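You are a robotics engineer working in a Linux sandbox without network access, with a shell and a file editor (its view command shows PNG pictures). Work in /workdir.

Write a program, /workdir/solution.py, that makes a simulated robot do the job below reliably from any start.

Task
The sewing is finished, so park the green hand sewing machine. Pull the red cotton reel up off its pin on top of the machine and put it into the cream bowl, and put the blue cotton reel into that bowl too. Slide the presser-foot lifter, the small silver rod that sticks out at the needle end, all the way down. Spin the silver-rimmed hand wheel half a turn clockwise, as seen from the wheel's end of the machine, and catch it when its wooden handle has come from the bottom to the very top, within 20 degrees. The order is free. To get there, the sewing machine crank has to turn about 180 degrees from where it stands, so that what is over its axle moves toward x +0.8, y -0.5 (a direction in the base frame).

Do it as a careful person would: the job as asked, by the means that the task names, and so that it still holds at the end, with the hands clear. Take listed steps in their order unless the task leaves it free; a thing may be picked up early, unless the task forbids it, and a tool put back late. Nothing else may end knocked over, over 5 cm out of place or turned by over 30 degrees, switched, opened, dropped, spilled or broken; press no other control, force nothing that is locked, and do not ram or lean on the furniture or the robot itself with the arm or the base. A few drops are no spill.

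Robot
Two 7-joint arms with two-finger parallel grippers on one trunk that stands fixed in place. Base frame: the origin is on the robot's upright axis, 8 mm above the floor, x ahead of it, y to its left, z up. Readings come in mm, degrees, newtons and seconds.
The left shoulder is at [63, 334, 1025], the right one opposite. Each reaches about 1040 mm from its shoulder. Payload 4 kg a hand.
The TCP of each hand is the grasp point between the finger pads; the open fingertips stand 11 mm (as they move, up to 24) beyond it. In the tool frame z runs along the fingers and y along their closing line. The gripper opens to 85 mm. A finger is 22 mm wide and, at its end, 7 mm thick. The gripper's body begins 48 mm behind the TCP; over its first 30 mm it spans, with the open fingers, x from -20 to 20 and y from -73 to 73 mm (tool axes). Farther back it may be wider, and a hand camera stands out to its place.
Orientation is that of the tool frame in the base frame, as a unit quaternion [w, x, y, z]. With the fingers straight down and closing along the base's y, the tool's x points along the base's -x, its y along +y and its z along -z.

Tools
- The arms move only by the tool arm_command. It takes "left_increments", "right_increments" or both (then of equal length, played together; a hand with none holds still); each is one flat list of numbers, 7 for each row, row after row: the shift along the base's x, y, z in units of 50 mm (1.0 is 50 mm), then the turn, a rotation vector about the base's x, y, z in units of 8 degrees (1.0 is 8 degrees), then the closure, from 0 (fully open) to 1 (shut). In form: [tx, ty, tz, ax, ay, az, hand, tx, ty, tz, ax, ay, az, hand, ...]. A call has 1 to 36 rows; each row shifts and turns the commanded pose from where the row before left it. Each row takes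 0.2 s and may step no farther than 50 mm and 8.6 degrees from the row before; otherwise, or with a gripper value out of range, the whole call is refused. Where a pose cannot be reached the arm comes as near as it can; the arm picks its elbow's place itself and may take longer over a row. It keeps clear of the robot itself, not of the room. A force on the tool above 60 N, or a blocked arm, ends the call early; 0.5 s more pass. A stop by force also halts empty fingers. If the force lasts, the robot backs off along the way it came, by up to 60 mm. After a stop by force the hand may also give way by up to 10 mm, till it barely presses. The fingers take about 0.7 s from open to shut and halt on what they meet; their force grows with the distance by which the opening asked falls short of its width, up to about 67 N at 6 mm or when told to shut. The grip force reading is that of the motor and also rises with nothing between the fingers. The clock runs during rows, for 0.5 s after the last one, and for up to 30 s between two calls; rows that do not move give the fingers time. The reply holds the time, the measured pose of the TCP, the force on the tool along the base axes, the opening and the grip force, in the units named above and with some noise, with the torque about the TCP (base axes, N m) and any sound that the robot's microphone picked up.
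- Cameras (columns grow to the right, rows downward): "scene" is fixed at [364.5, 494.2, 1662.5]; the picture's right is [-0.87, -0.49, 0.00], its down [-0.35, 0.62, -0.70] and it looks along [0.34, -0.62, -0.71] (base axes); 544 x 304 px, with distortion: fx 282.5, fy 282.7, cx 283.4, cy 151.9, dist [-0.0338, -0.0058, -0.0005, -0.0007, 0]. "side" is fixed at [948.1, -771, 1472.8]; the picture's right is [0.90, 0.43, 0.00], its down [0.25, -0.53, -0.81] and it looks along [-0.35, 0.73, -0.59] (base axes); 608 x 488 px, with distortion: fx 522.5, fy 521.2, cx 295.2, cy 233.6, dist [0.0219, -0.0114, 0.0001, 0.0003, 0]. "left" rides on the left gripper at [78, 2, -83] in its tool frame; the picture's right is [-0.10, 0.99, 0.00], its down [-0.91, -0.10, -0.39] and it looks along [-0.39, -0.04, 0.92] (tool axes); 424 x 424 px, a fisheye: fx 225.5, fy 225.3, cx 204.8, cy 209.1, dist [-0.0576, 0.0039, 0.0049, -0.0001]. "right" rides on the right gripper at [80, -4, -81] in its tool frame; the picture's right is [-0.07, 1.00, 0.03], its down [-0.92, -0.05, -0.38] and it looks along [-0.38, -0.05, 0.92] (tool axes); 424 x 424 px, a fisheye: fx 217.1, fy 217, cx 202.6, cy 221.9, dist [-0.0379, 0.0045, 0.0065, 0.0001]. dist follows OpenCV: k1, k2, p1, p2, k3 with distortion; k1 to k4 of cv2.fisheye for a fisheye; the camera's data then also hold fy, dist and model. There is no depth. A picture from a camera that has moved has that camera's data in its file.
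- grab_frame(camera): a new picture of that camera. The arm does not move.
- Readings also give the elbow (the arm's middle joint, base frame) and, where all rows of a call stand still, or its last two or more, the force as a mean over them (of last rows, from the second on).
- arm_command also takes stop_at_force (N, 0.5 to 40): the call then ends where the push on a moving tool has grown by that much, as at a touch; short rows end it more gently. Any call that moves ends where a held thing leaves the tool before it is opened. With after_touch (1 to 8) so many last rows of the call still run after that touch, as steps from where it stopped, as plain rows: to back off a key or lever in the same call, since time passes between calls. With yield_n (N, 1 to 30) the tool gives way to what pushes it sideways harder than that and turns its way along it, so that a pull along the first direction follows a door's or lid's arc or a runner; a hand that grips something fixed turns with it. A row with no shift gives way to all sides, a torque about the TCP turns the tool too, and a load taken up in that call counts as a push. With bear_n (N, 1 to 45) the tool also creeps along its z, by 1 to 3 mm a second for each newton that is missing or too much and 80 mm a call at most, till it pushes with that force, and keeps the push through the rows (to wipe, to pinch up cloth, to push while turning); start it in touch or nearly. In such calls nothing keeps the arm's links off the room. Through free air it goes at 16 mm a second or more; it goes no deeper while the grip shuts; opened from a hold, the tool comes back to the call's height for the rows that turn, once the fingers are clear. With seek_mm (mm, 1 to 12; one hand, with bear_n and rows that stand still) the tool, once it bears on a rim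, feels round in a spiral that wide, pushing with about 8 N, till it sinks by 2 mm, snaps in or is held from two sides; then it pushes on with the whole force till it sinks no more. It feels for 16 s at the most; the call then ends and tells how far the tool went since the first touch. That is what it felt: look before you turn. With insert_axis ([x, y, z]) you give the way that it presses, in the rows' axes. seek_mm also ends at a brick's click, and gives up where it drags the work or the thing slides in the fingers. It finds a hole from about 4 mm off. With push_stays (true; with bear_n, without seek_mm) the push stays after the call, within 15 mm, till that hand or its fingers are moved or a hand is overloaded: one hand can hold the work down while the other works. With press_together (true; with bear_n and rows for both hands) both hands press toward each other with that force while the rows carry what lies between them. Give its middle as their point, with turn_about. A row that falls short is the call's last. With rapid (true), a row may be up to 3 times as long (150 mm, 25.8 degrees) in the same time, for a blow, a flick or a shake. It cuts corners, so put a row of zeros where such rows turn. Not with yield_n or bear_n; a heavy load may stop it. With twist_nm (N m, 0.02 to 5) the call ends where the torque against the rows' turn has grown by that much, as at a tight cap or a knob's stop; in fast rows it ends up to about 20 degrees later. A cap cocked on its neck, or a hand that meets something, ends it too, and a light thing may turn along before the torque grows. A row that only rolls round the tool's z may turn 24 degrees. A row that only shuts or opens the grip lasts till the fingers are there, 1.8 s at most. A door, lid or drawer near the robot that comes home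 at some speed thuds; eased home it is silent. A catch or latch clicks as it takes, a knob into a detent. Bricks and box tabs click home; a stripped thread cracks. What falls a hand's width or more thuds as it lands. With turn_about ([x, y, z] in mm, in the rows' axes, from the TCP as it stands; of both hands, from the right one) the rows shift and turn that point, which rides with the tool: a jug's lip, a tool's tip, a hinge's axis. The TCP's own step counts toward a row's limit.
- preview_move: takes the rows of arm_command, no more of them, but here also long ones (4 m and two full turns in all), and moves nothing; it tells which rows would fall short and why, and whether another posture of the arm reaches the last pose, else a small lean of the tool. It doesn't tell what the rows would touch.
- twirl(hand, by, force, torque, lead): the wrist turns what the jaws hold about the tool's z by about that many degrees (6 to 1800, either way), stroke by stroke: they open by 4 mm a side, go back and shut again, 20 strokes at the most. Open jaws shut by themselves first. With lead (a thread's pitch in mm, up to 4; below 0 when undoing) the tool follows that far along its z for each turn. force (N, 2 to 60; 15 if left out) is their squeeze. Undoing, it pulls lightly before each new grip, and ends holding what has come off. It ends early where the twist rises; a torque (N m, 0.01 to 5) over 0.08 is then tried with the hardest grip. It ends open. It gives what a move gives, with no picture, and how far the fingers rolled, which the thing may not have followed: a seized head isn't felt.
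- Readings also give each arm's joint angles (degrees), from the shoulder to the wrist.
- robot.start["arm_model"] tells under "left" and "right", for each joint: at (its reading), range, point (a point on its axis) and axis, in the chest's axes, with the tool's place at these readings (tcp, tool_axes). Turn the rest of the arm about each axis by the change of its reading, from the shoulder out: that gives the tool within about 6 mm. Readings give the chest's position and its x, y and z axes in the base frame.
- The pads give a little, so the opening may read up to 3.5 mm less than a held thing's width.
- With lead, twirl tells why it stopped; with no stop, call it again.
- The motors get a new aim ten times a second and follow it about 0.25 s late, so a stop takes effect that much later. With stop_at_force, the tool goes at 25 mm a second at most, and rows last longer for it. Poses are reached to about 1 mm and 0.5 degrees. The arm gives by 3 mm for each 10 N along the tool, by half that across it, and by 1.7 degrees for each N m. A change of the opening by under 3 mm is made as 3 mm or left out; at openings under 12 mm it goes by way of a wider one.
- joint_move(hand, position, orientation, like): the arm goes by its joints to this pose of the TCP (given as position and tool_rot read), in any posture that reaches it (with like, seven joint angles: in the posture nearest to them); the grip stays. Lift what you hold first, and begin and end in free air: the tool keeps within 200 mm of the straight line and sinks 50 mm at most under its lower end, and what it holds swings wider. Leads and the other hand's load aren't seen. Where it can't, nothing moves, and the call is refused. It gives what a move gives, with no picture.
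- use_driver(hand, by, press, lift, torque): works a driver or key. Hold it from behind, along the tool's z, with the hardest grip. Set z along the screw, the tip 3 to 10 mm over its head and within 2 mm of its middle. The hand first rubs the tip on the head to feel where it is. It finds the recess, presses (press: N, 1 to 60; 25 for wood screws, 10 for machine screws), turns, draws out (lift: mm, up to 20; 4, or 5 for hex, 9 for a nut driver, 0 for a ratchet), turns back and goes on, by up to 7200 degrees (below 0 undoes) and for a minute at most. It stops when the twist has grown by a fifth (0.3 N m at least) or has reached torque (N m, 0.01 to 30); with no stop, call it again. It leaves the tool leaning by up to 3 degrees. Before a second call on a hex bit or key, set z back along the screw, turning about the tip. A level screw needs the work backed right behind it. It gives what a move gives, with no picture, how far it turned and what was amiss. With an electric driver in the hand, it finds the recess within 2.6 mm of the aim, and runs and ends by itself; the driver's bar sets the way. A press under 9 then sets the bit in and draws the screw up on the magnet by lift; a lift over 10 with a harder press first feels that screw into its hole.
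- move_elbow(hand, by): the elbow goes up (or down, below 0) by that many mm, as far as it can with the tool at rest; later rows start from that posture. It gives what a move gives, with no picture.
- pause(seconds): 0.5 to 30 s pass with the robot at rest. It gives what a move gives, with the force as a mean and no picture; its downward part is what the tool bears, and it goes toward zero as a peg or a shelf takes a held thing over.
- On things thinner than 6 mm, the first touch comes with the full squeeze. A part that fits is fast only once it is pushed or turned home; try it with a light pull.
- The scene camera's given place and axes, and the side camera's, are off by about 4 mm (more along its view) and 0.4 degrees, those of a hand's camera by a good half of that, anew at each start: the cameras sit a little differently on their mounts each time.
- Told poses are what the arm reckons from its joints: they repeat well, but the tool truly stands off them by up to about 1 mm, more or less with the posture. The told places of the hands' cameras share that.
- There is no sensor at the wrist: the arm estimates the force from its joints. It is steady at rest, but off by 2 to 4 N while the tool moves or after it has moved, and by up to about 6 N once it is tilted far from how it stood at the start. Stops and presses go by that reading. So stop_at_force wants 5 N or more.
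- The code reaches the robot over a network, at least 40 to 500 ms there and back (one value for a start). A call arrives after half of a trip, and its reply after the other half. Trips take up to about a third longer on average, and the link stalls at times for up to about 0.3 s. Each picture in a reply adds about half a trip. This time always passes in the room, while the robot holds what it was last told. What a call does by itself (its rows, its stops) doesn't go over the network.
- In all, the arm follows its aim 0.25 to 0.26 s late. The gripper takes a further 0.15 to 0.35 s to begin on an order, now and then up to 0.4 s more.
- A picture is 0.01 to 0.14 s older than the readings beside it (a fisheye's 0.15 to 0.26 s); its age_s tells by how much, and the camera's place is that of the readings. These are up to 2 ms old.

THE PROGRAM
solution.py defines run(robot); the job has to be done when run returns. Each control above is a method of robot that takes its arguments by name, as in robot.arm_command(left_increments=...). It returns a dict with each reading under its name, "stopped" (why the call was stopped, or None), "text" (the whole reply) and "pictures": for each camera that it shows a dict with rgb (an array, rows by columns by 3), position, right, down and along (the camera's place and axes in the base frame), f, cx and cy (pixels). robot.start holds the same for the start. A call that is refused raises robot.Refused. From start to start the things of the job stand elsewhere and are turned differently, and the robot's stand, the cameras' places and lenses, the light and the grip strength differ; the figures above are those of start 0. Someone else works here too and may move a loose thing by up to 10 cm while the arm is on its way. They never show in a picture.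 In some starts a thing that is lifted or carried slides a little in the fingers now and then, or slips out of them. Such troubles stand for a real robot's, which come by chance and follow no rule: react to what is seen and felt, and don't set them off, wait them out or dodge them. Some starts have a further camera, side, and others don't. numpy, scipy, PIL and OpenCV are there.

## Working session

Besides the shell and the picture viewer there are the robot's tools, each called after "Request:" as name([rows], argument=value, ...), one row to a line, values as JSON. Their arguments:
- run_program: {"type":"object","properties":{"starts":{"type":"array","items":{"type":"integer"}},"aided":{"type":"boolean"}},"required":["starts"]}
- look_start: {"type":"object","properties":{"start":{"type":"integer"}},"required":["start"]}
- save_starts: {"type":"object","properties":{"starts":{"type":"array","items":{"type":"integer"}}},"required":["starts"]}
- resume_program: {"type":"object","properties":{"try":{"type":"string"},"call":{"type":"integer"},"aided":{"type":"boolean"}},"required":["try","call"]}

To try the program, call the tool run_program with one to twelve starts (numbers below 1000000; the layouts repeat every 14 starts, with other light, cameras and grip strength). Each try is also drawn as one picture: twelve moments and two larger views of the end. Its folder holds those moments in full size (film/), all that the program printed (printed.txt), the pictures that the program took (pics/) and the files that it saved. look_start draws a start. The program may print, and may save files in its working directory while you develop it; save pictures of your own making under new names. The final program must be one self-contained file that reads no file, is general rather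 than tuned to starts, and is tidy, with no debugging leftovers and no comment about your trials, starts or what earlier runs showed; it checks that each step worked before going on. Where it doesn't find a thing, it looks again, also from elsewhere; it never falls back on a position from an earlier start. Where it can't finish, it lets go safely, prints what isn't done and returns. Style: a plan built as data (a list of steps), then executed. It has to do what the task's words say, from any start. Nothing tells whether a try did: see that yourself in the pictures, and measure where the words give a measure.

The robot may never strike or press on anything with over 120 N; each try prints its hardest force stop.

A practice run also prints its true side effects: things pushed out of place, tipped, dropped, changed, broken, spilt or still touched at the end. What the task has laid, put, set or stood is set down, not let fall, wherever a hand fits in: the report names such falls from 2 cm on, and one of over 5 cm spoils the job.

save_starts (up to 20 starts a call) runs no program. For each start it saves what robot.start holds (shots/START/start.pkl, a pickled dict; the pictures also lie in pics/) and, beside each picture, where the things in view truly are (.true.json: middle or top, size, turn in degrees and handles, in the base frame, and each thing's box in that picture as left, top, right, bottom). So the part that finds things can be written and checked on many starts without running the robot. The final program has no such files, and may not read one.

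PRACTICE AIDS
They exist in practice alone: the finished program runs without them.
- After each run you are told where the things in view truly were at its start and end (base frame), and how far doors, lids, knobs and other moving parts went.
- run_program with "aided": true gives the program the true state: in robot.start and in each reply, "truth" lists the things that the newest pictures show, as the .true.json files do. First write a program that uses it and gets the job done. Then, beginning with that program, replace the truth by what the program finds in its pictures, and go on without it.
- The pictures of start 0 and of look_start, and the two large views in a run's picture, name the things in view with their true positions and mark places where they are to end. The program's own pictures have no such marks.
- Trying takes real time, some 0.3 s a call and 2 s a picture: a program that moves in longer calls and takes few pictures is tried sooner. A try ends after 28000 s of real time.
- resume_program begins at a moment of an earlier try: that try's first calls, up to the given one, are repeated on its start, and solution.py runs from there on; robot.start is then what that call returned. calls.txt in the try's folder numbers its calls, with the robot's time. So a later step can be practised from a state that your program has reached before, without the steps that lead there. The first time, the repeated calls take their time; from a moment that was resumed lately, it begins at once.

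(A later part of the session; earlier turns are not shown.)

Request:
run_program(starts=[0,1,3,5,9,10], aided=true)

```text
start 0: the program ran to its end; ended at 262 s after 124 calls; force stops 0; side effects: none; picture: runs/007_start0/film.png
truly, at the start (base frame, mm): reel of red machine thread middle [772.0, -255.0, 1005.0], turned -30.0 degrees; sugar basin middle [658.0, 193.0, 777.0], turned -152.0 degrees; cotton reel middle [640.0, -54.0, 772.0], turned -18.0 degrees; presser foot lifter middle [906.0, -71.0, 873.0], slid to 0.2 (shut 0.0, open 27.0); sewing machine crank middle [696.0, -374.0, 950.0], turned to 0.0 degrees (shut 0.0, open 360.0)
truly, at the end (base frame, mm): reel of red machine thread middle [648.0, 203.0, 773.0], turned 18.0 degrees; sugar basin middle [658.0, 193.0, 777.0], turned -152.0 degrees; cotton reel middle [672.0, 173.0, 798.0], turned -84.0 degrees; presser foot lifter middle [906.0, -71.0, 846.0], slid to 27.0 (shut 0.0, open 27.0); sewing machine crank middle [696.0, -374.0, 963.0], turned to 178.9 degrees (shut 0.0, open 360.0)
truly, parts that move: presser foot lifter slides from 0 (shut) to 27 (open) mm: 0.2 at the start, -0 to 27 on the way, 27 at the end; sewing machine crank turns from 0 (shut) to 360 (open) degrees: 0 at the start, 0 to 178.9 on the way, 178.9 at the end; needle bar slides from 0 (shut) to 30 (open) mm: 2 at the start, 2 to 27.7 on the way, 27.7 at the end; sewing table scrap drawer slides from 0 (shut) to 352 (open) mm: 52.6 at the start, 52.6 to 52.6 on the way, 52.6 at the end; sewing table button drawer slides from 0 (shut) to 352 (open) mm: 0 at the start, 0 to 0 on the way, 0 at the end; sewing table thread drawer slides from 0 (shut) to 352 (open) mm: 54.8 at the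 start, 54.8 to 54.8 on the way, 54.8 at the end

start 1: the program ran to its end; ended at 226 s after 122 calls; force stops 0; side effects: none; picture: runs/007_start1/film.png
truly, at the start (base frame, mm): reel of red machine thread middle [687.0, -375.0, 1012.0], turned -3.0 degrees; sugar basin middle [571.0, 73.0, 784.0], turned 175.0 degrees; cotton reel middle [573.0, -163.0, 779.0], turned 8.0 degrees; presser foot lifter middle [830.0, -198.0, 880.0], slid to 0.2 (shut 0.0, open 27.0); sewing machine crank middle [605.0, -490.0, 957.0], turned to 0.0 degrees (shut 0.0, open 360.0)
truly, at the end (base frame, mm): reel of red machine thread middle [569.0, 73.0, 780.0], turned 11.0 degrees; sugar basin middle [571.0, 73.0, 784.0], turned 175.0 degrees; cotton reel middle [555.0, 70.0, 819.0], turned 32.0 degrees; presser foot lifter middle [830.0, -198.0, 853.0], slid to 27.0 (shut 0.0, open 27.0); sewing machine crank middle [605.0, -489.0, 969.0], turned to 176.8 degrees (shut 0.0, open 360.0)
truly, parts that move: presser foot lifter slides from 0 (shut) to 27 (open) mm: 0.2 at the start, 0.2 to 27 on the way, 27 at the end; sewing machine crank turns from 0 (shut) to 360 (open) degrees: 0 at the start, 0 to 176.8 on the way, 176.8 at the end; needle bar slides from 0 (shut) to 30 (open) mm: 2 at the start, 2 to 23.4 on the way, 2.6 at the end; sewing table button drawer slides from 0 (shut) to 352 (open) mm: 0 at the start, 0 to 0 on the way, 0 at the end; sewing table scrap drawer slides from 0 (shut) to 352 (open) mm: 0 at the start, 0 to 0 on the way, 0 at the end; sewing table thread drawer slides from 0 (shut) to 352 (open) mm: 0 at the start, 0 to 0 on the way, 0 at the end

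start 3: the program ran to its end; ended at 275 s after 129 calls; force stops 0; side effects: none; picture: runs/007_start3/film.png
truly, at the start (base frame, mm): reel of red machine thread middle [656.0, 666.0, 1007.0], turned -6.0 degrees; sugar basin middle [241.0, 588.0, 778.0], turned 135.0 degrees; cotton reel middle [446.0, 554.0, 774.0], turned 84.0 degrees; presser foot lifter middle [477.0, 808.0, 874.0], slid to 0.2 (shut 0.0, open 27.0); sewing machine crank middle [771.0, 585.0, 951.0], turned to 0.0 degrees (shut 0.0, open 360.0)
truly, at the end (base frame, mm): reel of red machine thread middle [223.0, 584.0, 777.0], turned -58.0 degrees; sugar basin middle [240.0, 588.0, 778.0], turned 135.0 degrees; cotton reel middle [253.0, 589.0, 781.0], turned 71.0 degrees; presser foot lifter middle [477.0, 808.0, 849.0], slid to 25.6 (shut 0.0, open 27.0); sewing machine crank middle [771.0, 585.0, 964.0], turned to 178.6 degrees (shut 0.0, open 360.0)
truly, parts that move: presser foot lifter slides from 0 (shut) to 27 (open) mm: 0.2 at the start, 0.1 to 27 on the way, 25.6 at the end; sewing machine crank turns from 0 (shut) to 360 (open) degrees: 0 at the start, 0 to 178.6 on the way, 178.6 at the end; needle bar slides from 0 (shut) to 30 (open) mm: 2 at the start, 2 to 27.7 on the way, 27.6 at the end; sewing table scrap drawer slides from 0 (shut) to 352 (open) mm: 0 at the start, 0 to 0 on the way, 0 at the end; sewing table thread drawer slides from 0 (shut) to 352 (open) mm: 0 at the start, 0 to 0 on the way, 0 at the end; sewing table button drawer slides from 0 (shut) to 352 (open) mm: 0 at the start, 0 to 0 on the way, 0 at the end

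start 5: the program ran to its end; ended at 245 s after 122 calls; force stops 0; side effects: none; picture: runs/007_start5/film.png
truly, at the start (base frame, mm): reel of red machine thread middle [735.0, -638.0, 1019.0], turned 89.0 degrees; sugar basin middle [794.0, -150.0, 790.0], turned 28.0 degrees; cotton reel middle [539.0, -387.0, 786.0], turned 13.0 degrees; presser foot lifter middle [869.0, -454.0, 887.0], slid to 0.2 (shut 0.0, open 27.0); sewing machine crank middle [659.0, -757.0, 963.0], turned to 0.0 degrees (shut 0.0, open 360.0)
truly, at the end (base frame, mm): reel of red machine thread middle [807.0, -147.0, 787.0], turned 165.0 degrees; sugar basin middle [793.0, -150.0, 790.0], turned 28.0 degrees; cotton reel middle [771.0, -165.0, 812.0], turned 19.0 degrees; presser foot lifter middle [869.0, -454.0, 860.0], slid to 27.0 (shut 0.0, open 27.0); sewing machine crank middle [658.0, -757.0, 976.0], turned to 177.7 degrees (shut 0.0, open 360.0)
truly, parts that move: presser foot lifter slides from 0 (shut) to 27 (open) mm: 0.2 at the start, 0.1 to 27 on the way, 27 at the end; sewing machine crank turns from 0 (shut) to 360 (open) degrees: 0 at the start, 0 to 177.7 on the way, 177.7 at the end; needle bar slides from 0 (shut) to 30 (open) mm: 2 at the start, 2 to 27.6 on the way, 27.6 at the end; sewing table scrap drawer slides from 0 (shut) to 352 (open) mm: 0 at the start, 0 to 0 on the way, 0 at the end; sewing table button drawer slides from 0 (shut) to 352 (open) mm: 48.3 at the start, 48.3 to 48.3 on the way, 48.3 at the end

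start 9: the program ran to its end; ended at 250 s after 126 calls; force stops 0; side effects: none; picture: runs/007_start9/film.png
truly, at the start (base frame, mm): reel of red machine thread middle [824.0, -81.0, 1012.0], turned -49.0 degrees; sugar basin middle [709.0, 253.0, 784.0], turned 18.0 degrees; cotton reel middle [698.0, 118.0, 779.0], turned -1.0 degrees; presser foot lifter middle [949.0, 109.0, 880.0], slid to 0.2 (shut 0.0, open 27.0); sewing machine crank middle [754.0, -203.0, 957.0], turned to 0.0 degrees (shut 0.0, open 360.0)
truly, at the end (base frame, mm): reel of red machine thread middle [701.0, 251.0, 780.0], turned -52.0 degrees; sugar basin middle [709.0, 253.0, 784.0], turned 18.0 degrees; cotton reel middle [735.0, 260.0, 807.0], turned 97.0 degrees; presser foot lifter middle [949.0, 109.0, 853.0], slid to 27.0 (shut 0.0, open 27.0); sewing machine crank middle [753.0, -203.0, 969.0], turned to 178.9 degrees (shut 0.0, open 360.0)
truly, parts that move: presser foot lifter slides from 0 (shut) to 27 (open) mm: 0.2 at the start, 0.2 to 27 on the way, 27 at the end; sewing machine crank turns from 0 (shut) to 360 (open) degrees: 0 at the start, 0 to 178.9 on the way, 178.9 at the end; needle bar slides from 0 (shut) to 30 (open) mm: 2 at the start, 2 to 27.7 on the way, 27.7 at the end; sewing table button drawer slides from 0 (shut) to 352 (open) mm: 57.4 at the start, 57.4 to 57.4 on the way, 57.4 at the end; sewing table scrap drawer slides from 0 (shut) to 352 (open) mm: 0 at the start, 0 to 0 on the way, 0 at the end; sewing table thread drawer slides from 0 (shut) to 352 (open) mm: 0 at the start, 0 to 0 on the way, 0 at the end

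start 10: the program ran to its end; ended at 226 s after 122 calls; force stops 0; side effects: none; picture: runs/007_start10/film.png
truly, at the start (base frame, mm): reel of red machine thread middle [283.0, -767.0, 1017.0], turned 13.0 degrees; sugar basin middle [531.0, -397.0, 788.0], turned -110.0 degrees; cotton reel middle [310.0, -463.0, 784.0], turned -60.0 degrees; presser foot lifter middle [508.0, -729.0, 884.0], slid to 0.2 (shut 0.0, open 27.0); sewing machine crank middle [146.0, -799.0, 961.0], turned to 0.0 degrees (shut 0.0, open 360.0); hand sewing machine middle [341.0, -754.0, 904.0], turned -167.0 degrees; needle bar middle [484.0, -713.0, 873.0], slid to 2.0 (shut 0.0, open 30.0)
truly, at the end (base frame, mm): reel of red machine thread middle [518.0, -387.0, 785.0], turned -4.0 degrees; sugar basin middle [530.0, -395.0, 788.0], turned -110.0 degrees; cotton reel middle [545.0, -398.0, 793.0], turned -45.0 degrees; presser foot lifter middle [508.0, -729.0, 858.0], slid to 27.0 (shut 0.0, open 27.0); sewing machine crank middle [146.0, -798.0, 974.0], turned to 178.7 degrees (shut 0.0, open 360.0)
truly, parts that move: presser foot lifter slides from 0 (shut) to 27 (open) mm: 0.2 at the start, 0 to 27 on the way, 27 at the end; sewing machine crank turns from 0 (shut) to 360 (open) degrees: 0 at the start, -0.2 to 178.7 on the way, 178.7 at the end; needle bar slides from 0 (shut) to 30 (open) mm: 2 at the start, 2 to 27.6 on the way, 27.6 at the end; sewing table scrap drawer slides from 0 (shut) to 352 (open) mm: 0 at the start, 0 to 0 on the way, 0 at the end; sewing table button drawer slides from 0 (shut) to 352 (open) mm: 0 at the start, 0 to 0 on the way, 0 at the end; sewing table thread drawer slides from 0 (shut) to 352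 (open) mm: 32.2 at the start, 32.2 to 32.2 on the way, 32.2 at the end
```

```bash
cd /workdir; ls; wc -l src/*; cat src/a_geometry.py src/b_things.py
```

```text
cam.py
cs.py
ed.py
exp_base.py
kin.py
mf.py
mont.py
ortho.py
ov.py
pics
runs
shots
solution.py
src
st.py
start0
t1.py
t2.py
tr.py
v
  112 src/a_geometry.py
   55 src/aided.py
  154 src/b_things.py
   82 src/d_arm.py
  126 src/e_plan.py
  117 src/f_body.py
  322 src/g_job.py
  968 total
"""Park the green hand sewing machine.

Both cotton reels go into the bowl, the presser-foot lifter goes down and the hand wheel is
turned until its handle is on top. PLAN, at the end of the file, lists the steps.

Lengths are in mm. The machine's own frame lies on the desk under the reel pin: x runs along
the axle toward the needle end, z is up.
"""
import itertools
from dataclasses import dataclass, field, replace
from functools import cached_property

import cv2
import numpy as np
from scipy.ndimage import map_coordinates
from scipy.spatial.transform import Rotation

# ---------------------------------------------------------------------------------- geometry

X, Y, Z = np.eye(3)


def norm(v):
    return np.linalg.norm(v, axis=-1)


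def unit(v):
    v = np.asarray(v, float)
    return v / (norm(v)[..., None] + 1e-12)


def level(v):
    return np.asarray(v, float) * (1, 1, 0)


def at_height(point, z):
    return np.array([point[0], point[1], z])


def heading(degrees):
    return np.array([np.cos(np.radians(degrees)), np.sin(np.radians(degrees)), 0.0])


def bearing(v):
    return np.degrees(np.arctan2(v[1], v[0]))


def wrap(degrees):
    return (degrees + 180) % 360 - 180


def turn(axis, degrees):
    return Rotation.from_rotvec(np.radians(degrees) * np.asarray(axis)).as_matrix()


def rotation_vector(matrix):
    return Rotation.from_matrix(matrix).as_rotvec()


def frame(z, x):
    """The rotation with this z axis whose x axis is as near to x as it can be."""
    z = unit(z)
    y = unit(np.cross(z, x))
    return np.column_stack([np.cross(y, z), y, z])


def frame_about(z):
    return frame(z, np.eye(3)[np.argmin(np.abs(z))])


def leaning_hand(azimuth, tilt):
    """Fingers down and closing level, then swung by tilt toward the camera's side, azimuth."""
    out, tilt = heading(azimuth), np.radians(tilt)
    return frame(np.sin(tilt) * out - np.cos(tilt) * Z, np.cos(tilt) * out + np.sin(tilt) * Z)


def ring(centre, axis, radius, count=24):
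    t = np.linspace(0, 2 * np.pi, count, endpoint=False)
    return np.asarray(centre) + radius * np.column_stack([np.cos(t), np.sin(t)]) @ frame_about(axis).T[:2]


def cone(a, b, radius_a, radius_b):
    """Corner points of a round solid from a to b."""
    axis = np.subtract(b, a)
    return np.vstack([ring(a, axis, radius_a), ring(b, axis, radius_b)])


def block(low, high, rounding=0.0):
    """Corner points of a box with rounded edges."""
    corners = np.array(list(itertools.product(*zip(np.add(low, rounding), np.subtract(high, rounding)))))
    if not rounding:
        return corners
    ball = unit([v for v in itertools.product((-1, 0, 1), repeat=3) if any(v)])
    return (corners[:, None] + rounding * ball).reshape(-1, 3)


def outside_by(excess):
    """Signed distance to a solid, from how far a point exceeds each of its extents."""
    return norm(np.maximum(excess, 0)) + np.minimum(excess.max(-1), 0)


def box_distance(points, low, high):
    return outside_by(np.maximum(np.subtract(low, points), points - high))


def cylinder_distance(points, centre, axis, radius, length):
    offset = points - centre
    along = offset @ axis
    across = norm(offset - along[..., None] * axis)
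    return outside_by(np.stack([across - radius, np.abs(along) - length / 2], -1))


# -------------------------------------------------------------------------------- the things


@dataclass
class Machine:
    """Where the sewing machine stands, and its shape in its own frame."""

    origin: np.ndarray
    yaw: float
    size: float = 1.0

    BED_HEIGHT = 47.0
    PIN_TOP = 282.0
    REEL_SEAT = np.array([0.0, 0.0, 254.0])
    AXLE_HEIGHT = 205.0
    CRANK_RADIUS = 60.0
    HANDLE_WIDTH = 19.0
    ROD = np.array([250.0, -14.4, 150.0])
    ROD_WIDTH = 11.0
    ROD_TRAVEL = 27.0
    BASE = ((-171, -120, 0), (289, 120, BED_HEIGHT))
    BULK = [BASE,
            ((-103, -42, 0), (-19, 42, 70)),
            ((-95, -32, 0), (-29, 32, 237)),
            ((-125, -21, 176), (230, 21, 233)),
            ((188, -22, 120), (230, 22, 243)),
            ((196, -20, 0), (224, 20, 120)),
            ((204, -18, 0), (216, 12, 272))]

    @property
    def rot(self):
        return turn(Z, self.yaw)

    def place(self, local):
        return self.origin + self.size * np.asarray(local, float) @ self.rot.T

    def local(self, points):
        return (points - self.origin) @ self.rot / self.size

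    def on_crank(self, angle, x=-200.0, radius=CRANK_RADIUS):
        """A point of the crank when it is turned clockwise from the bottom by angle."""
        return self.place(x * X + self.AXLE_HEIGHT * Z - radius * turn(X, angle) @ Z)

    def angle_of(self, point):
        _, y, z = self.local(point)
        return np.degrees(np.arctan2(y, self.AXLE_HEIGHT - z))

    def distance(self, points):
        """Distance to the machine, leaving out handle, lifter and reel pin."""
        p = self.local(points)
        parts = [box_distance(p, low, high) for low, high in self.BULK]
        parts.append(cylinder_distance(p, (-144, 0, self.AXLE_HEIGHT), X, 71, 40))
        return np.min(parts, 0) * self.size


@dataclass
class Bowl:
    """Where the bowl stands; origin is the middle of its foot."""

    origin: np.ndarray
    yaw: float = 0.0
    size: float = 1.0

    RADIUS = 53.5
    HEIGHT = 51.0
    WALL = 4.0
    INSIDE = np.array([(0, 4), (29, 4), (35, 10), (42, 22), (47, 36), (50, 51)], float)

    def place(self, local):
        return self.origin + self.size * np.asarray(local, float)

    def floor(self, radius):
        """Height of the inside at this distance from the middle."""
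        return self.origin[2] + self.size * np.interp(radius / self.size, *self.INSIDE.T)

    def distance(self, points):
        p = (points - self.origin) / self.size
        cut = np.stack([norm(p[..., :2]), p[..., 2]], -1)
        line = self.INSIDE + np.array([0.4, -0.4]) * self.WALL
        gaps = []
        for a, b in zip(line, line[1:]):
            share = np.clip((cut - a) @ (b - a) / ((b - a) @ (b - a)), 0, 1)
            gaps.append(norm(cut - a - share[..., None] * (b - a)))
        return (np.min(gaps, 0) - self.WALL / 2) * self.size

    def holds(self, reel):
        p = (reel.centre - self.origin) / self.size
        return norm(p[:2]) < self.RADIUS - 12 and p[2] < self.HEIGHT + 5


@dataclass
class Reel:
    colour: str
    centre: np.ndarray
    axis: np.ndarray

    RADIUS = 15.7
    LENGTHS = {"red": 36.0, "blue": 42.0}

    @property
    def length(self):
        return self.LENGTHS[self.colour]

    @property
    def half_height(self):
        upright = min(abs(self.axis[2]), 1.0)
        return upright * self.length / 2 + np.sqrt(1 - upright ** 2) * self.RADIUS

    def rims(self):
        end = self.axis * self.length / 2
        return cone(self.centre - end, self.centre + end, self.RADIUS, self.RADIUS)

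    def distance(self, points):
        return cylinder_distance(points, self.centre, self.axis, self.RADIUS, self.length)


@dataclass
class Wall:
    point: np.ndarray
    normal: np.ndarray

    def distance(self, points):
        return (points - self.point) @ self.normal


@dataclass
class Scene:
    """What is known about the work; None stands for not known."""

    machine: Machine = None
    wall: Wall = None
    bowl: Bowl = None
    reels: dict = field(default_factory=lambda: dict.fromkeys(Reel.LENGTHS))
    crank_angle: float = None
    lifter_down: bool = False

    @property
    def desk(self):
        return self.machine.origin[2]

    def on_pin(self, reel):
        return norm(reel.centre - self.machine.place(Machine.REEL_SEAT)) < 15

    def distance(self, points, ignore=None):
        """Distance to the nearest thing; ignore names a reel's colour or the handle."""
        things = [self.machine, self.wall, self.bowl]
        things += [reel for colour, reel in self.reels.items() if colour != ignore]
        gaps = [points[..., 2] - self.desk] + [thing.distance(points) for thing in things if thing]
        if ignore != "handle" and self.crank_angle is not None:
            handle = self.machine.on_crank(self.crank_angle, -193)
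            gaps.append(cylinder_distance(points, handle, self.machine.rot @ X, 14, 62))
        return np.min(gaps, 0)
```

```bash
cd /workdir; cat src/d_arm.py src/e_plan.py src/f_body.py
```

```text
# -------------------------------------------------------------------------------- kinematics

HANDS = ("left", "right")
FULL_OPENING = 85.0
CAMERA_ON_TOOL = np.array([79.0, 0.0, -82.0])
FINGER_REACH = 24.0
LINK_RADIUS = 55.0


def hand_spheres(opening):
    """Rows of x, y, z and radius in the tool frame that cover gripper, camera and wrist."""
    half = opening / 2
    side = [(x, half + 3.5, z, 4.5) for x in (-7, 0, 7) for z in (19.5, 10, 0, -10)]
    side += [(x, half + 10, -24, 9) for x in (-6, 6)]
    side += [(x, 0.8 * half + 20, -42, 13) for x in (-7, 7)]
    side += [(0, 0.4 * half + 36, -64, 20), (0, 16, -68, 20), (0, 30, -95, 32), (52, 22, -150, 32)]
    middle = [(0, 0, -115, 42), (79, 0, -92, 28), (-45, 0, -125, 22)]
    middle += [(0, 0, -z, 50) for z in (160, 210, 260, 310)]
    return np.array(side + [(x, -y, z, r) for x, y, z, r in side] + middle, float)


class Arm:
    """Kinematics of one arm, for many postures (rows of seven angles in radians) at once."""

    LEVER = 300.0

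    def __init__(self, start, hand):
        model = start["arm_model"][hand]
        chest, axes = np.array(start["chest position"]), np.array(start["chest axes"])
        self.rest = np.radians(model["at"])
        self.low, self.high = np.radians(model["range"]).T
        self.points = chest + np.array(model["point"]) @ axes
        self.axes = unit(np.array(model["axis"]) @ axes)
        self.tcp = chest + np.array(model["tcp"]) @ axes
        self.tool = (np.array(model["tool_axes"]) @ axes).T
        self.shoulder = self.points[1]

    def forward(self, q):
        """Tool places and rotations, with the joints' points and axes."""
        rot, shift = np.tile(np.eye(3), (len(q), 1, 1)), np.zeros((len(q), 3))
        points, axes = [], []
        for point, axis, angle in zip(self.points, self.axes, (q - self.rest).T):
            points.append(rot @ point + shift)
            axes.append(rot @ axis)
            rot = rot @ Rotation.from_rotvec(angle[:, None] * axis).as_matrix()
            shift = points[-1] - rot @ point
        return rot @ self.tcp + shift, rot @ self.tool, np.stack(points, 1), np.stack(axes, 1)

    def solve(self, q, places, rotations, steps, keep_swivel=False):
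        """Postures near q that reach the poses, and how far they miss them."""
        for step in range(steps + 1):
            tcp, tool, points, axes = self.forward(q)
            error = np.hstack([(places - tcp) / self.LEVER,
                               rotation_vector(rotations @ tool.transpose(0, 2, 1))])
            if step == steps:
                return q, norm(error) * self.LEVER
            effect = np.concatenate([np.cross(axes, tcp[:, None] - points) / self.LEVER, axes], -1)
            if keep_swivel:
                effect[:, 2] = 0
            gram = effect.transpose(0, 2, 1) @ effect + 1e-3 * np.eye(6)
            change = (effect @ np.linalg.solve(gram, error[..., None]))[..., 0]
            q = q + change / np.maximum(1, np.abs(change).max(1, keepdims=True) / 0.6)

    def postures(self, places, rotations, swivel):
        """Elbow-up postures for the poses, with the upper arm rolled by swivel."""
        wrist = places - self.LEVER * rotations[..., 2] - self.shoulder
        q = np.tile(np.radians([0, 25, swivel, 90, 0, 60, 0]), (len(places), 1))
        q[:, 0] = np.arctan2(wrist[:, 1], wrist[:, 0]) * np.sign(self.axes[0, 2])
        q, _ = self.solve(q, places, rotations, 22, keep_swivel=True)
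        return np.radians(wrap(np.degrees(q)))

    def margin(self, q):
        return np.degrees(np.minimum(q - self.low, self.high - q).min(-1))

    def links(self, q):
        """Points along upper arm and forearm."""
        points = self.forward(q)[2]
        shares = np.linspace(0, 1, 5)[:, None]
        return np.concatenate([points[:, None, a] * (1 - shares) + points[:, None, b] * shares
                               for a, b in ((1, 3), (3, 5))], 1)


# ------------------------------------------------------------------------------------ routes


@dataclass
class Route:
    """One way for one hand to make a move: named (place, rotation) poses, in order."""

    hand: str
    poses: dict
    cost: float
    detail: object = None
    posture: np.ndarray = None


def between(start, end, count):
    """count poses on the straight way from start to end, the end included."""
    shares = np.arange(1, count + 1)[:, None] / count
    swing = rotation_vector(end[1] @ start[1].T)
    return start[0] + shares * (end[0] - start[0]), Rotation.from_rotvec(shares * swing).as_matrix() @ start[1]


def step_count(start, end, mm, degrees):
    swing = np.degrees(np.arccos(np.clip((np.trace(end[1] @ start[1].T) - 1) / 2, -1, 1)))
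    return int(max(1, np.ceil(norm(end[0] - start[0]) / mm), np.ceil(swing / degrees)))


def sample_routes(routes):
    """Places and rotations along the routes, equally many for each."""
    longest = max(len(route.poses) for route in routes)
    chains = [list(route.poses.values()) for route in routes]
    chains = [chain + chain[-1:] * (longest - len(chain)) for chain in chains]
    counts = [max(step_count(chain[i], chain[i + 1], 22, 12) for chain in chains) for i in range(longest - 1)]
    places, rotations = [], []
    for chain in chains:
        legs = [between(a, b, n) for a, b, n in zip(chain[:1] + chain, chain, [1] + counts)]
        places.append(np.concatenate([leg[0] for leg in legs]))
        rotations.append(np.concatenate([leg[1] for leg in legs]))
    return np.array(places), np.array(rotations)


def carried(places, rotations, offsets):
    """Tool-frame offsets in the base frame, for any number of poses."""
    return places[..., None, :] + offsets @ np.swapaxes(rotations, -1, -2)


class Planner:
    """Keeps the routes that the arms can follow clear of everything, and ranks them."""

    SWIVELS = (0, -30, 30)
    SHORT_LIST = 60

    def __init__(self, arms, scene):
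        self.arms, self.scene = arms, scene

    def rank(self, routes, postures, opening, ignore=None, from_here=False):
        """With from_here the arm starts as it stands; else it may take any posture at the first pose."""
        spheres, ranked = hand_spheres(opening), []
        for hand in HANDS:
            own = [route for route in routes if route.hand == hand]
            if not own:
                continue
            arm = self.arms[hand]
            places, rotations = sample_routes(own)
            gap = self.hand_gap(places, rotations, spheres, ignore)[:, int(from_here):].min(1)
            cost = np.array([route.cost for route in own]) + np.clip(5 - gap, 0, None)
            stretch = norm(places - 310 * rotations[..., 2] - arm.shoulder)
            clear = np.flatnonzero((gap > 1) & (stretch.max(1) < 730) & (stretch.min(1) > 250))
            clear = clear[np.argsort(cost[clear])][:self.SHORT_LIST]
            if not len(clear):
                continue
            if from_here:
                first = np.tile(postures[hand], (len(clear), 1))
            else:
                first = self.first_postures(arm, places[clear, 0], rotations[clear, 0])
            which = np.tile(clear, len(first) // len(clear))
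            total = cost[which] + self.arm_cost(hand, postures, first, places[which], rotations[which])
            if not from_here:
                total += self.transfer_cost(hand, postures, first, spheres)
            ranked += [replace(own[i], cost=c, posture=q) for i, c, q in zip(which, total, first) if c < np.inf]
        return sorted(ranked, key=lambda route: route.cost)

    def first_postures(self, arm, places, rotations):
        q = np.concatenate([arm.postures(places, rotations, swivel) for swivel in self.SWIVELS])
        flipped = q * (1, 1, 1, 1, 1, -1, 1) - np.pi * np.sign(q) * (0, 0, 0, 0, 1, 0, 1)
        return np.concatenate([q, flipped])

    def hand_gap(self, places, rotations, spheres, ignore=None):
        return (self.scene.distance(carried(places, rotations, spheres[:, :3]), ignore) - spheres[:, 3]).min(-1)

    def link_gap(self, hand, postures, q):
        """How far the links stay from the things and from the other arm."""
        other = HANDS[hand == "left"]
        tcp, _, joints, _ = self.arms[other].forward(postures[other][None])
        others = np.vstack([self.arms[other].links(postures[other][None])[0], np.linspace(joints[0, 5], tcp[0], 4)])
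        links = self.arms[hand].links(q)
        apart = norm(links[:, :, None] - others).min((1, 2)) - LINK_RADIUS
        return np.minimum(self.scene.distance(links).min(1), apart) - LINK_RADIUS

    def arm_cost(self, hand, postures, q, places, rotations):
        """Follows the routes as the arm would; infinite where it cannot."""
        arm, track, miss = self.arms[hand], [], 0
        for k in range(places.shape[1]):
            q, error = arm.solve(q, places[:, k], rotations[:, k], 3)
            track.append(q)
            miss = np.maximum(miss, error)
        track = np.stack(track, 1)
        margin = arm.margin(track).min(1)
        gap = np.min([self.link_gap(hand, postures, q) for q in track.transpose(1, 0, 2)[::-3]], 0)
        angles = np.degrees(track)
        elbow_bend, wrist_bend = angles[..., 3].min(1), np.abs(angles[..., 5]).min(1)
        cost = (np.clip(20 - margin, 0, None) / 3 + np.clip(45 - elbow_bend, 0, None) / 4
                + np.clip(25 - wrist_bend, 0, None) / 5 + np.clip(80 - gap, 0, None) / 15
                + np.abs(angles[..., 2]).max(1) / 25 + np.abs(np.diff(angles, axis=1)).sum((1, 2)) / 400)
        return np.where((miss < 2) & (margin > 4) & (gap > 25), cost, np.inf)

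    def transfer_cost(self, hand, postures, goals, spheres):
        """Cost of the joint move to each first posture."""
        arm, gap = self.arms[hand], np.inf
        for share in np.linspace(0.1, 0.9, 7):
            q = postures[hand] + share * (goals - postures[hand])
            tcp, tool, _, _ = arm.forward(q)
            gap = np.minimum(gap, np.minimum(self.hand_gap(tcp, tool, spheres), self.link_gap(hand, postures, q)))
        cost = np.degrees(np.abs(goals - postures[hand])).sum(1) / 250 + np.clip(80 - gap, 0, None) / 10
        return np.where(gap > 20, cost, np.inf)


# --------------------------------------------------------------------------------- the robot


class Setback(Exception):
    """A step did not go as it should."""


class Body:
    """The robot's controls in terms of poses, and its latest readings."""

    MOST_ROWS = 36

    def __init__(self, robot):
        self.robot = robot
        self.readings = robot.start
        self.arms = {hand: Arm(robot.start, hand) for hand in HANDS}
        self.closure = dict.fromkeys(HANDS, 0.0)
        self.aim = {hand: self.pose(hand) for hand in HANDS}

    def pose(self, hand):
        w, *xyz = self.readings[f"{hand}_tool_rot"]
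        return np.array(self.readings[f"{hand}_position"], float), Rotation.from_quat([*xyz, w]).as_matrix()

    def width(self, hand):
        return self.readings[f"{hand}_width"]

    def force(self, hand):
        return np.array(self.readings[f"{hand}_force"], float)

    @property
    def postures(self):
        return {hand: np.radians(self.readings[f"{hand}_joint angles"]) for hand in HANDS}

    def spheres(self):
        """Both arms as rows of x, y, z and radius in the base frame."""
        rows = []
        for hand, q in self.postures.items():
            own = hand_spheres(self.width(hand))
            links = self.arms[hand].links(q[None])[0]
            rows.append(np.column_stack([carried(*self.pose(hand), own[:, :3]), own[:, 3]]))
            rows.append(np.column_stack([links, np.full(len(links), LINK_RADIUS)]))
        return np.vstack(rows)

    def start_views(self):
        return [View(name, picture, self.spheres()) for name, picture in self.robot.start["pictures"].items()]

    def view(self, camera):
        """A new picture, taken once the arms are at rest."""
        self.readings = self.robot.pause(seconds=0.5)
        return View(camera, self.robot.grab_frame(camera=camera)["pictures"][camera], self.spheres())

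    def rows(self, hand, poses, mm, degrees):
        rows, start = [], self.aim[hand]
        for end in poses:
            count = step_count(start, end, mm, degrees)
            swing = np.degrees(rotation_vector(end[1] @ start[1].T))
            rows += [[*(end[0] - start[0]) / count / 50, *swing / count / 8, self.closure[hand]]] * count
            start = end
        return rows

    def drive(self, hand, *poses, mm=20, degrees=6, **options):
        """Leads the hand's aim through the poses, by mm and degrees a row at most.

        Returns why it was stopped, or None.
        """
        rows = self.rows(hand, poses, mm, degrees) + [[0] * 6 + [self.closure[hand]]]
        for first in range(0, len(rows), self.MOST_ROWS):
            numbers = np.ravel(rows[first:first + self.MOST_ROWS]).tolist()
            self.readings = self.robot.arm_command(**{f"{hand}_increments": numbers}, **options)
            if self.readings["stopped"]:
                self.aim[hand] = self.pose(hand)
                return self.readings["stopped"]
        if poses:
            self.aim[hand] = poses[-1]
        return None

    def move(self, hand, *poses, **options):
        """Goes through the poses in free air and checks that the hand arrived."""
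        for way in (poses, poses[-1:]):
            stopped = self.drive(hand, *way, **options)
            if stopped:
                raise Setback(stopped)
            if step_count(self.pose(hand), poses[-1], 3, 2) == 1:
                return
            self.aim[hand] = self.pose(hand)
        if step_count(self.pose(hand), poses[-1], 6, 4) > 1:
            raise Setback(f"the {hand} hand fell short of its aim")

    def set_opening(self, hand, opening):
        """Drives the fingers to this opening; returns the one they reach."""
        self.closure[hand] = float(np.clip(1 - opening / FULL_OPENING, 0, 1))
        self.drive(hand)
        return self.width(hand)

    def can_follow(self, hand, poses):
        numbers = np.ravel(self.rows(hand, poses, np.inf, 90)[:self.MOST_ROWS]).tolist()
        try:
            return "fall short" not in self.robot.preview_move(**{f"{hand}_increments": numbers})["text"]
        except self.robot.Refused:
            return False

    def swing_to(self, hand, pose, posture, halvings=2):
        """Goes to the pose by the joints, in halves if it must; tells whether it got there."""
        x, y, z, w = Rotation.from_matrix(pose[1]).as_quat().tolist()
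        try:
            self.readings = self.robot.joint_move(hand=hand, position=pose[0].tolist(), orientation=[w, x, y, z],
                                                  like=np.degrees(posture).tolist())
        except self.robot.Refused:
            halfway = (self.postures[hand] + posture) / 2
            tcp, tool, _, _ = self.arms[hand].forward(halfway[None])
            return (halvings > 0 and self.swing_to(hand, (tcp[0], tool[0]), halfway, halvings - 1)
                    and self.swing_to(hand, pose, posture, halvings - 1))
        arrived = step_count(self.pose(hand), pose, 6, 4) == 1
        self.aim[hand] = pose if arrived else self.pose(hand)
        return arrived
```

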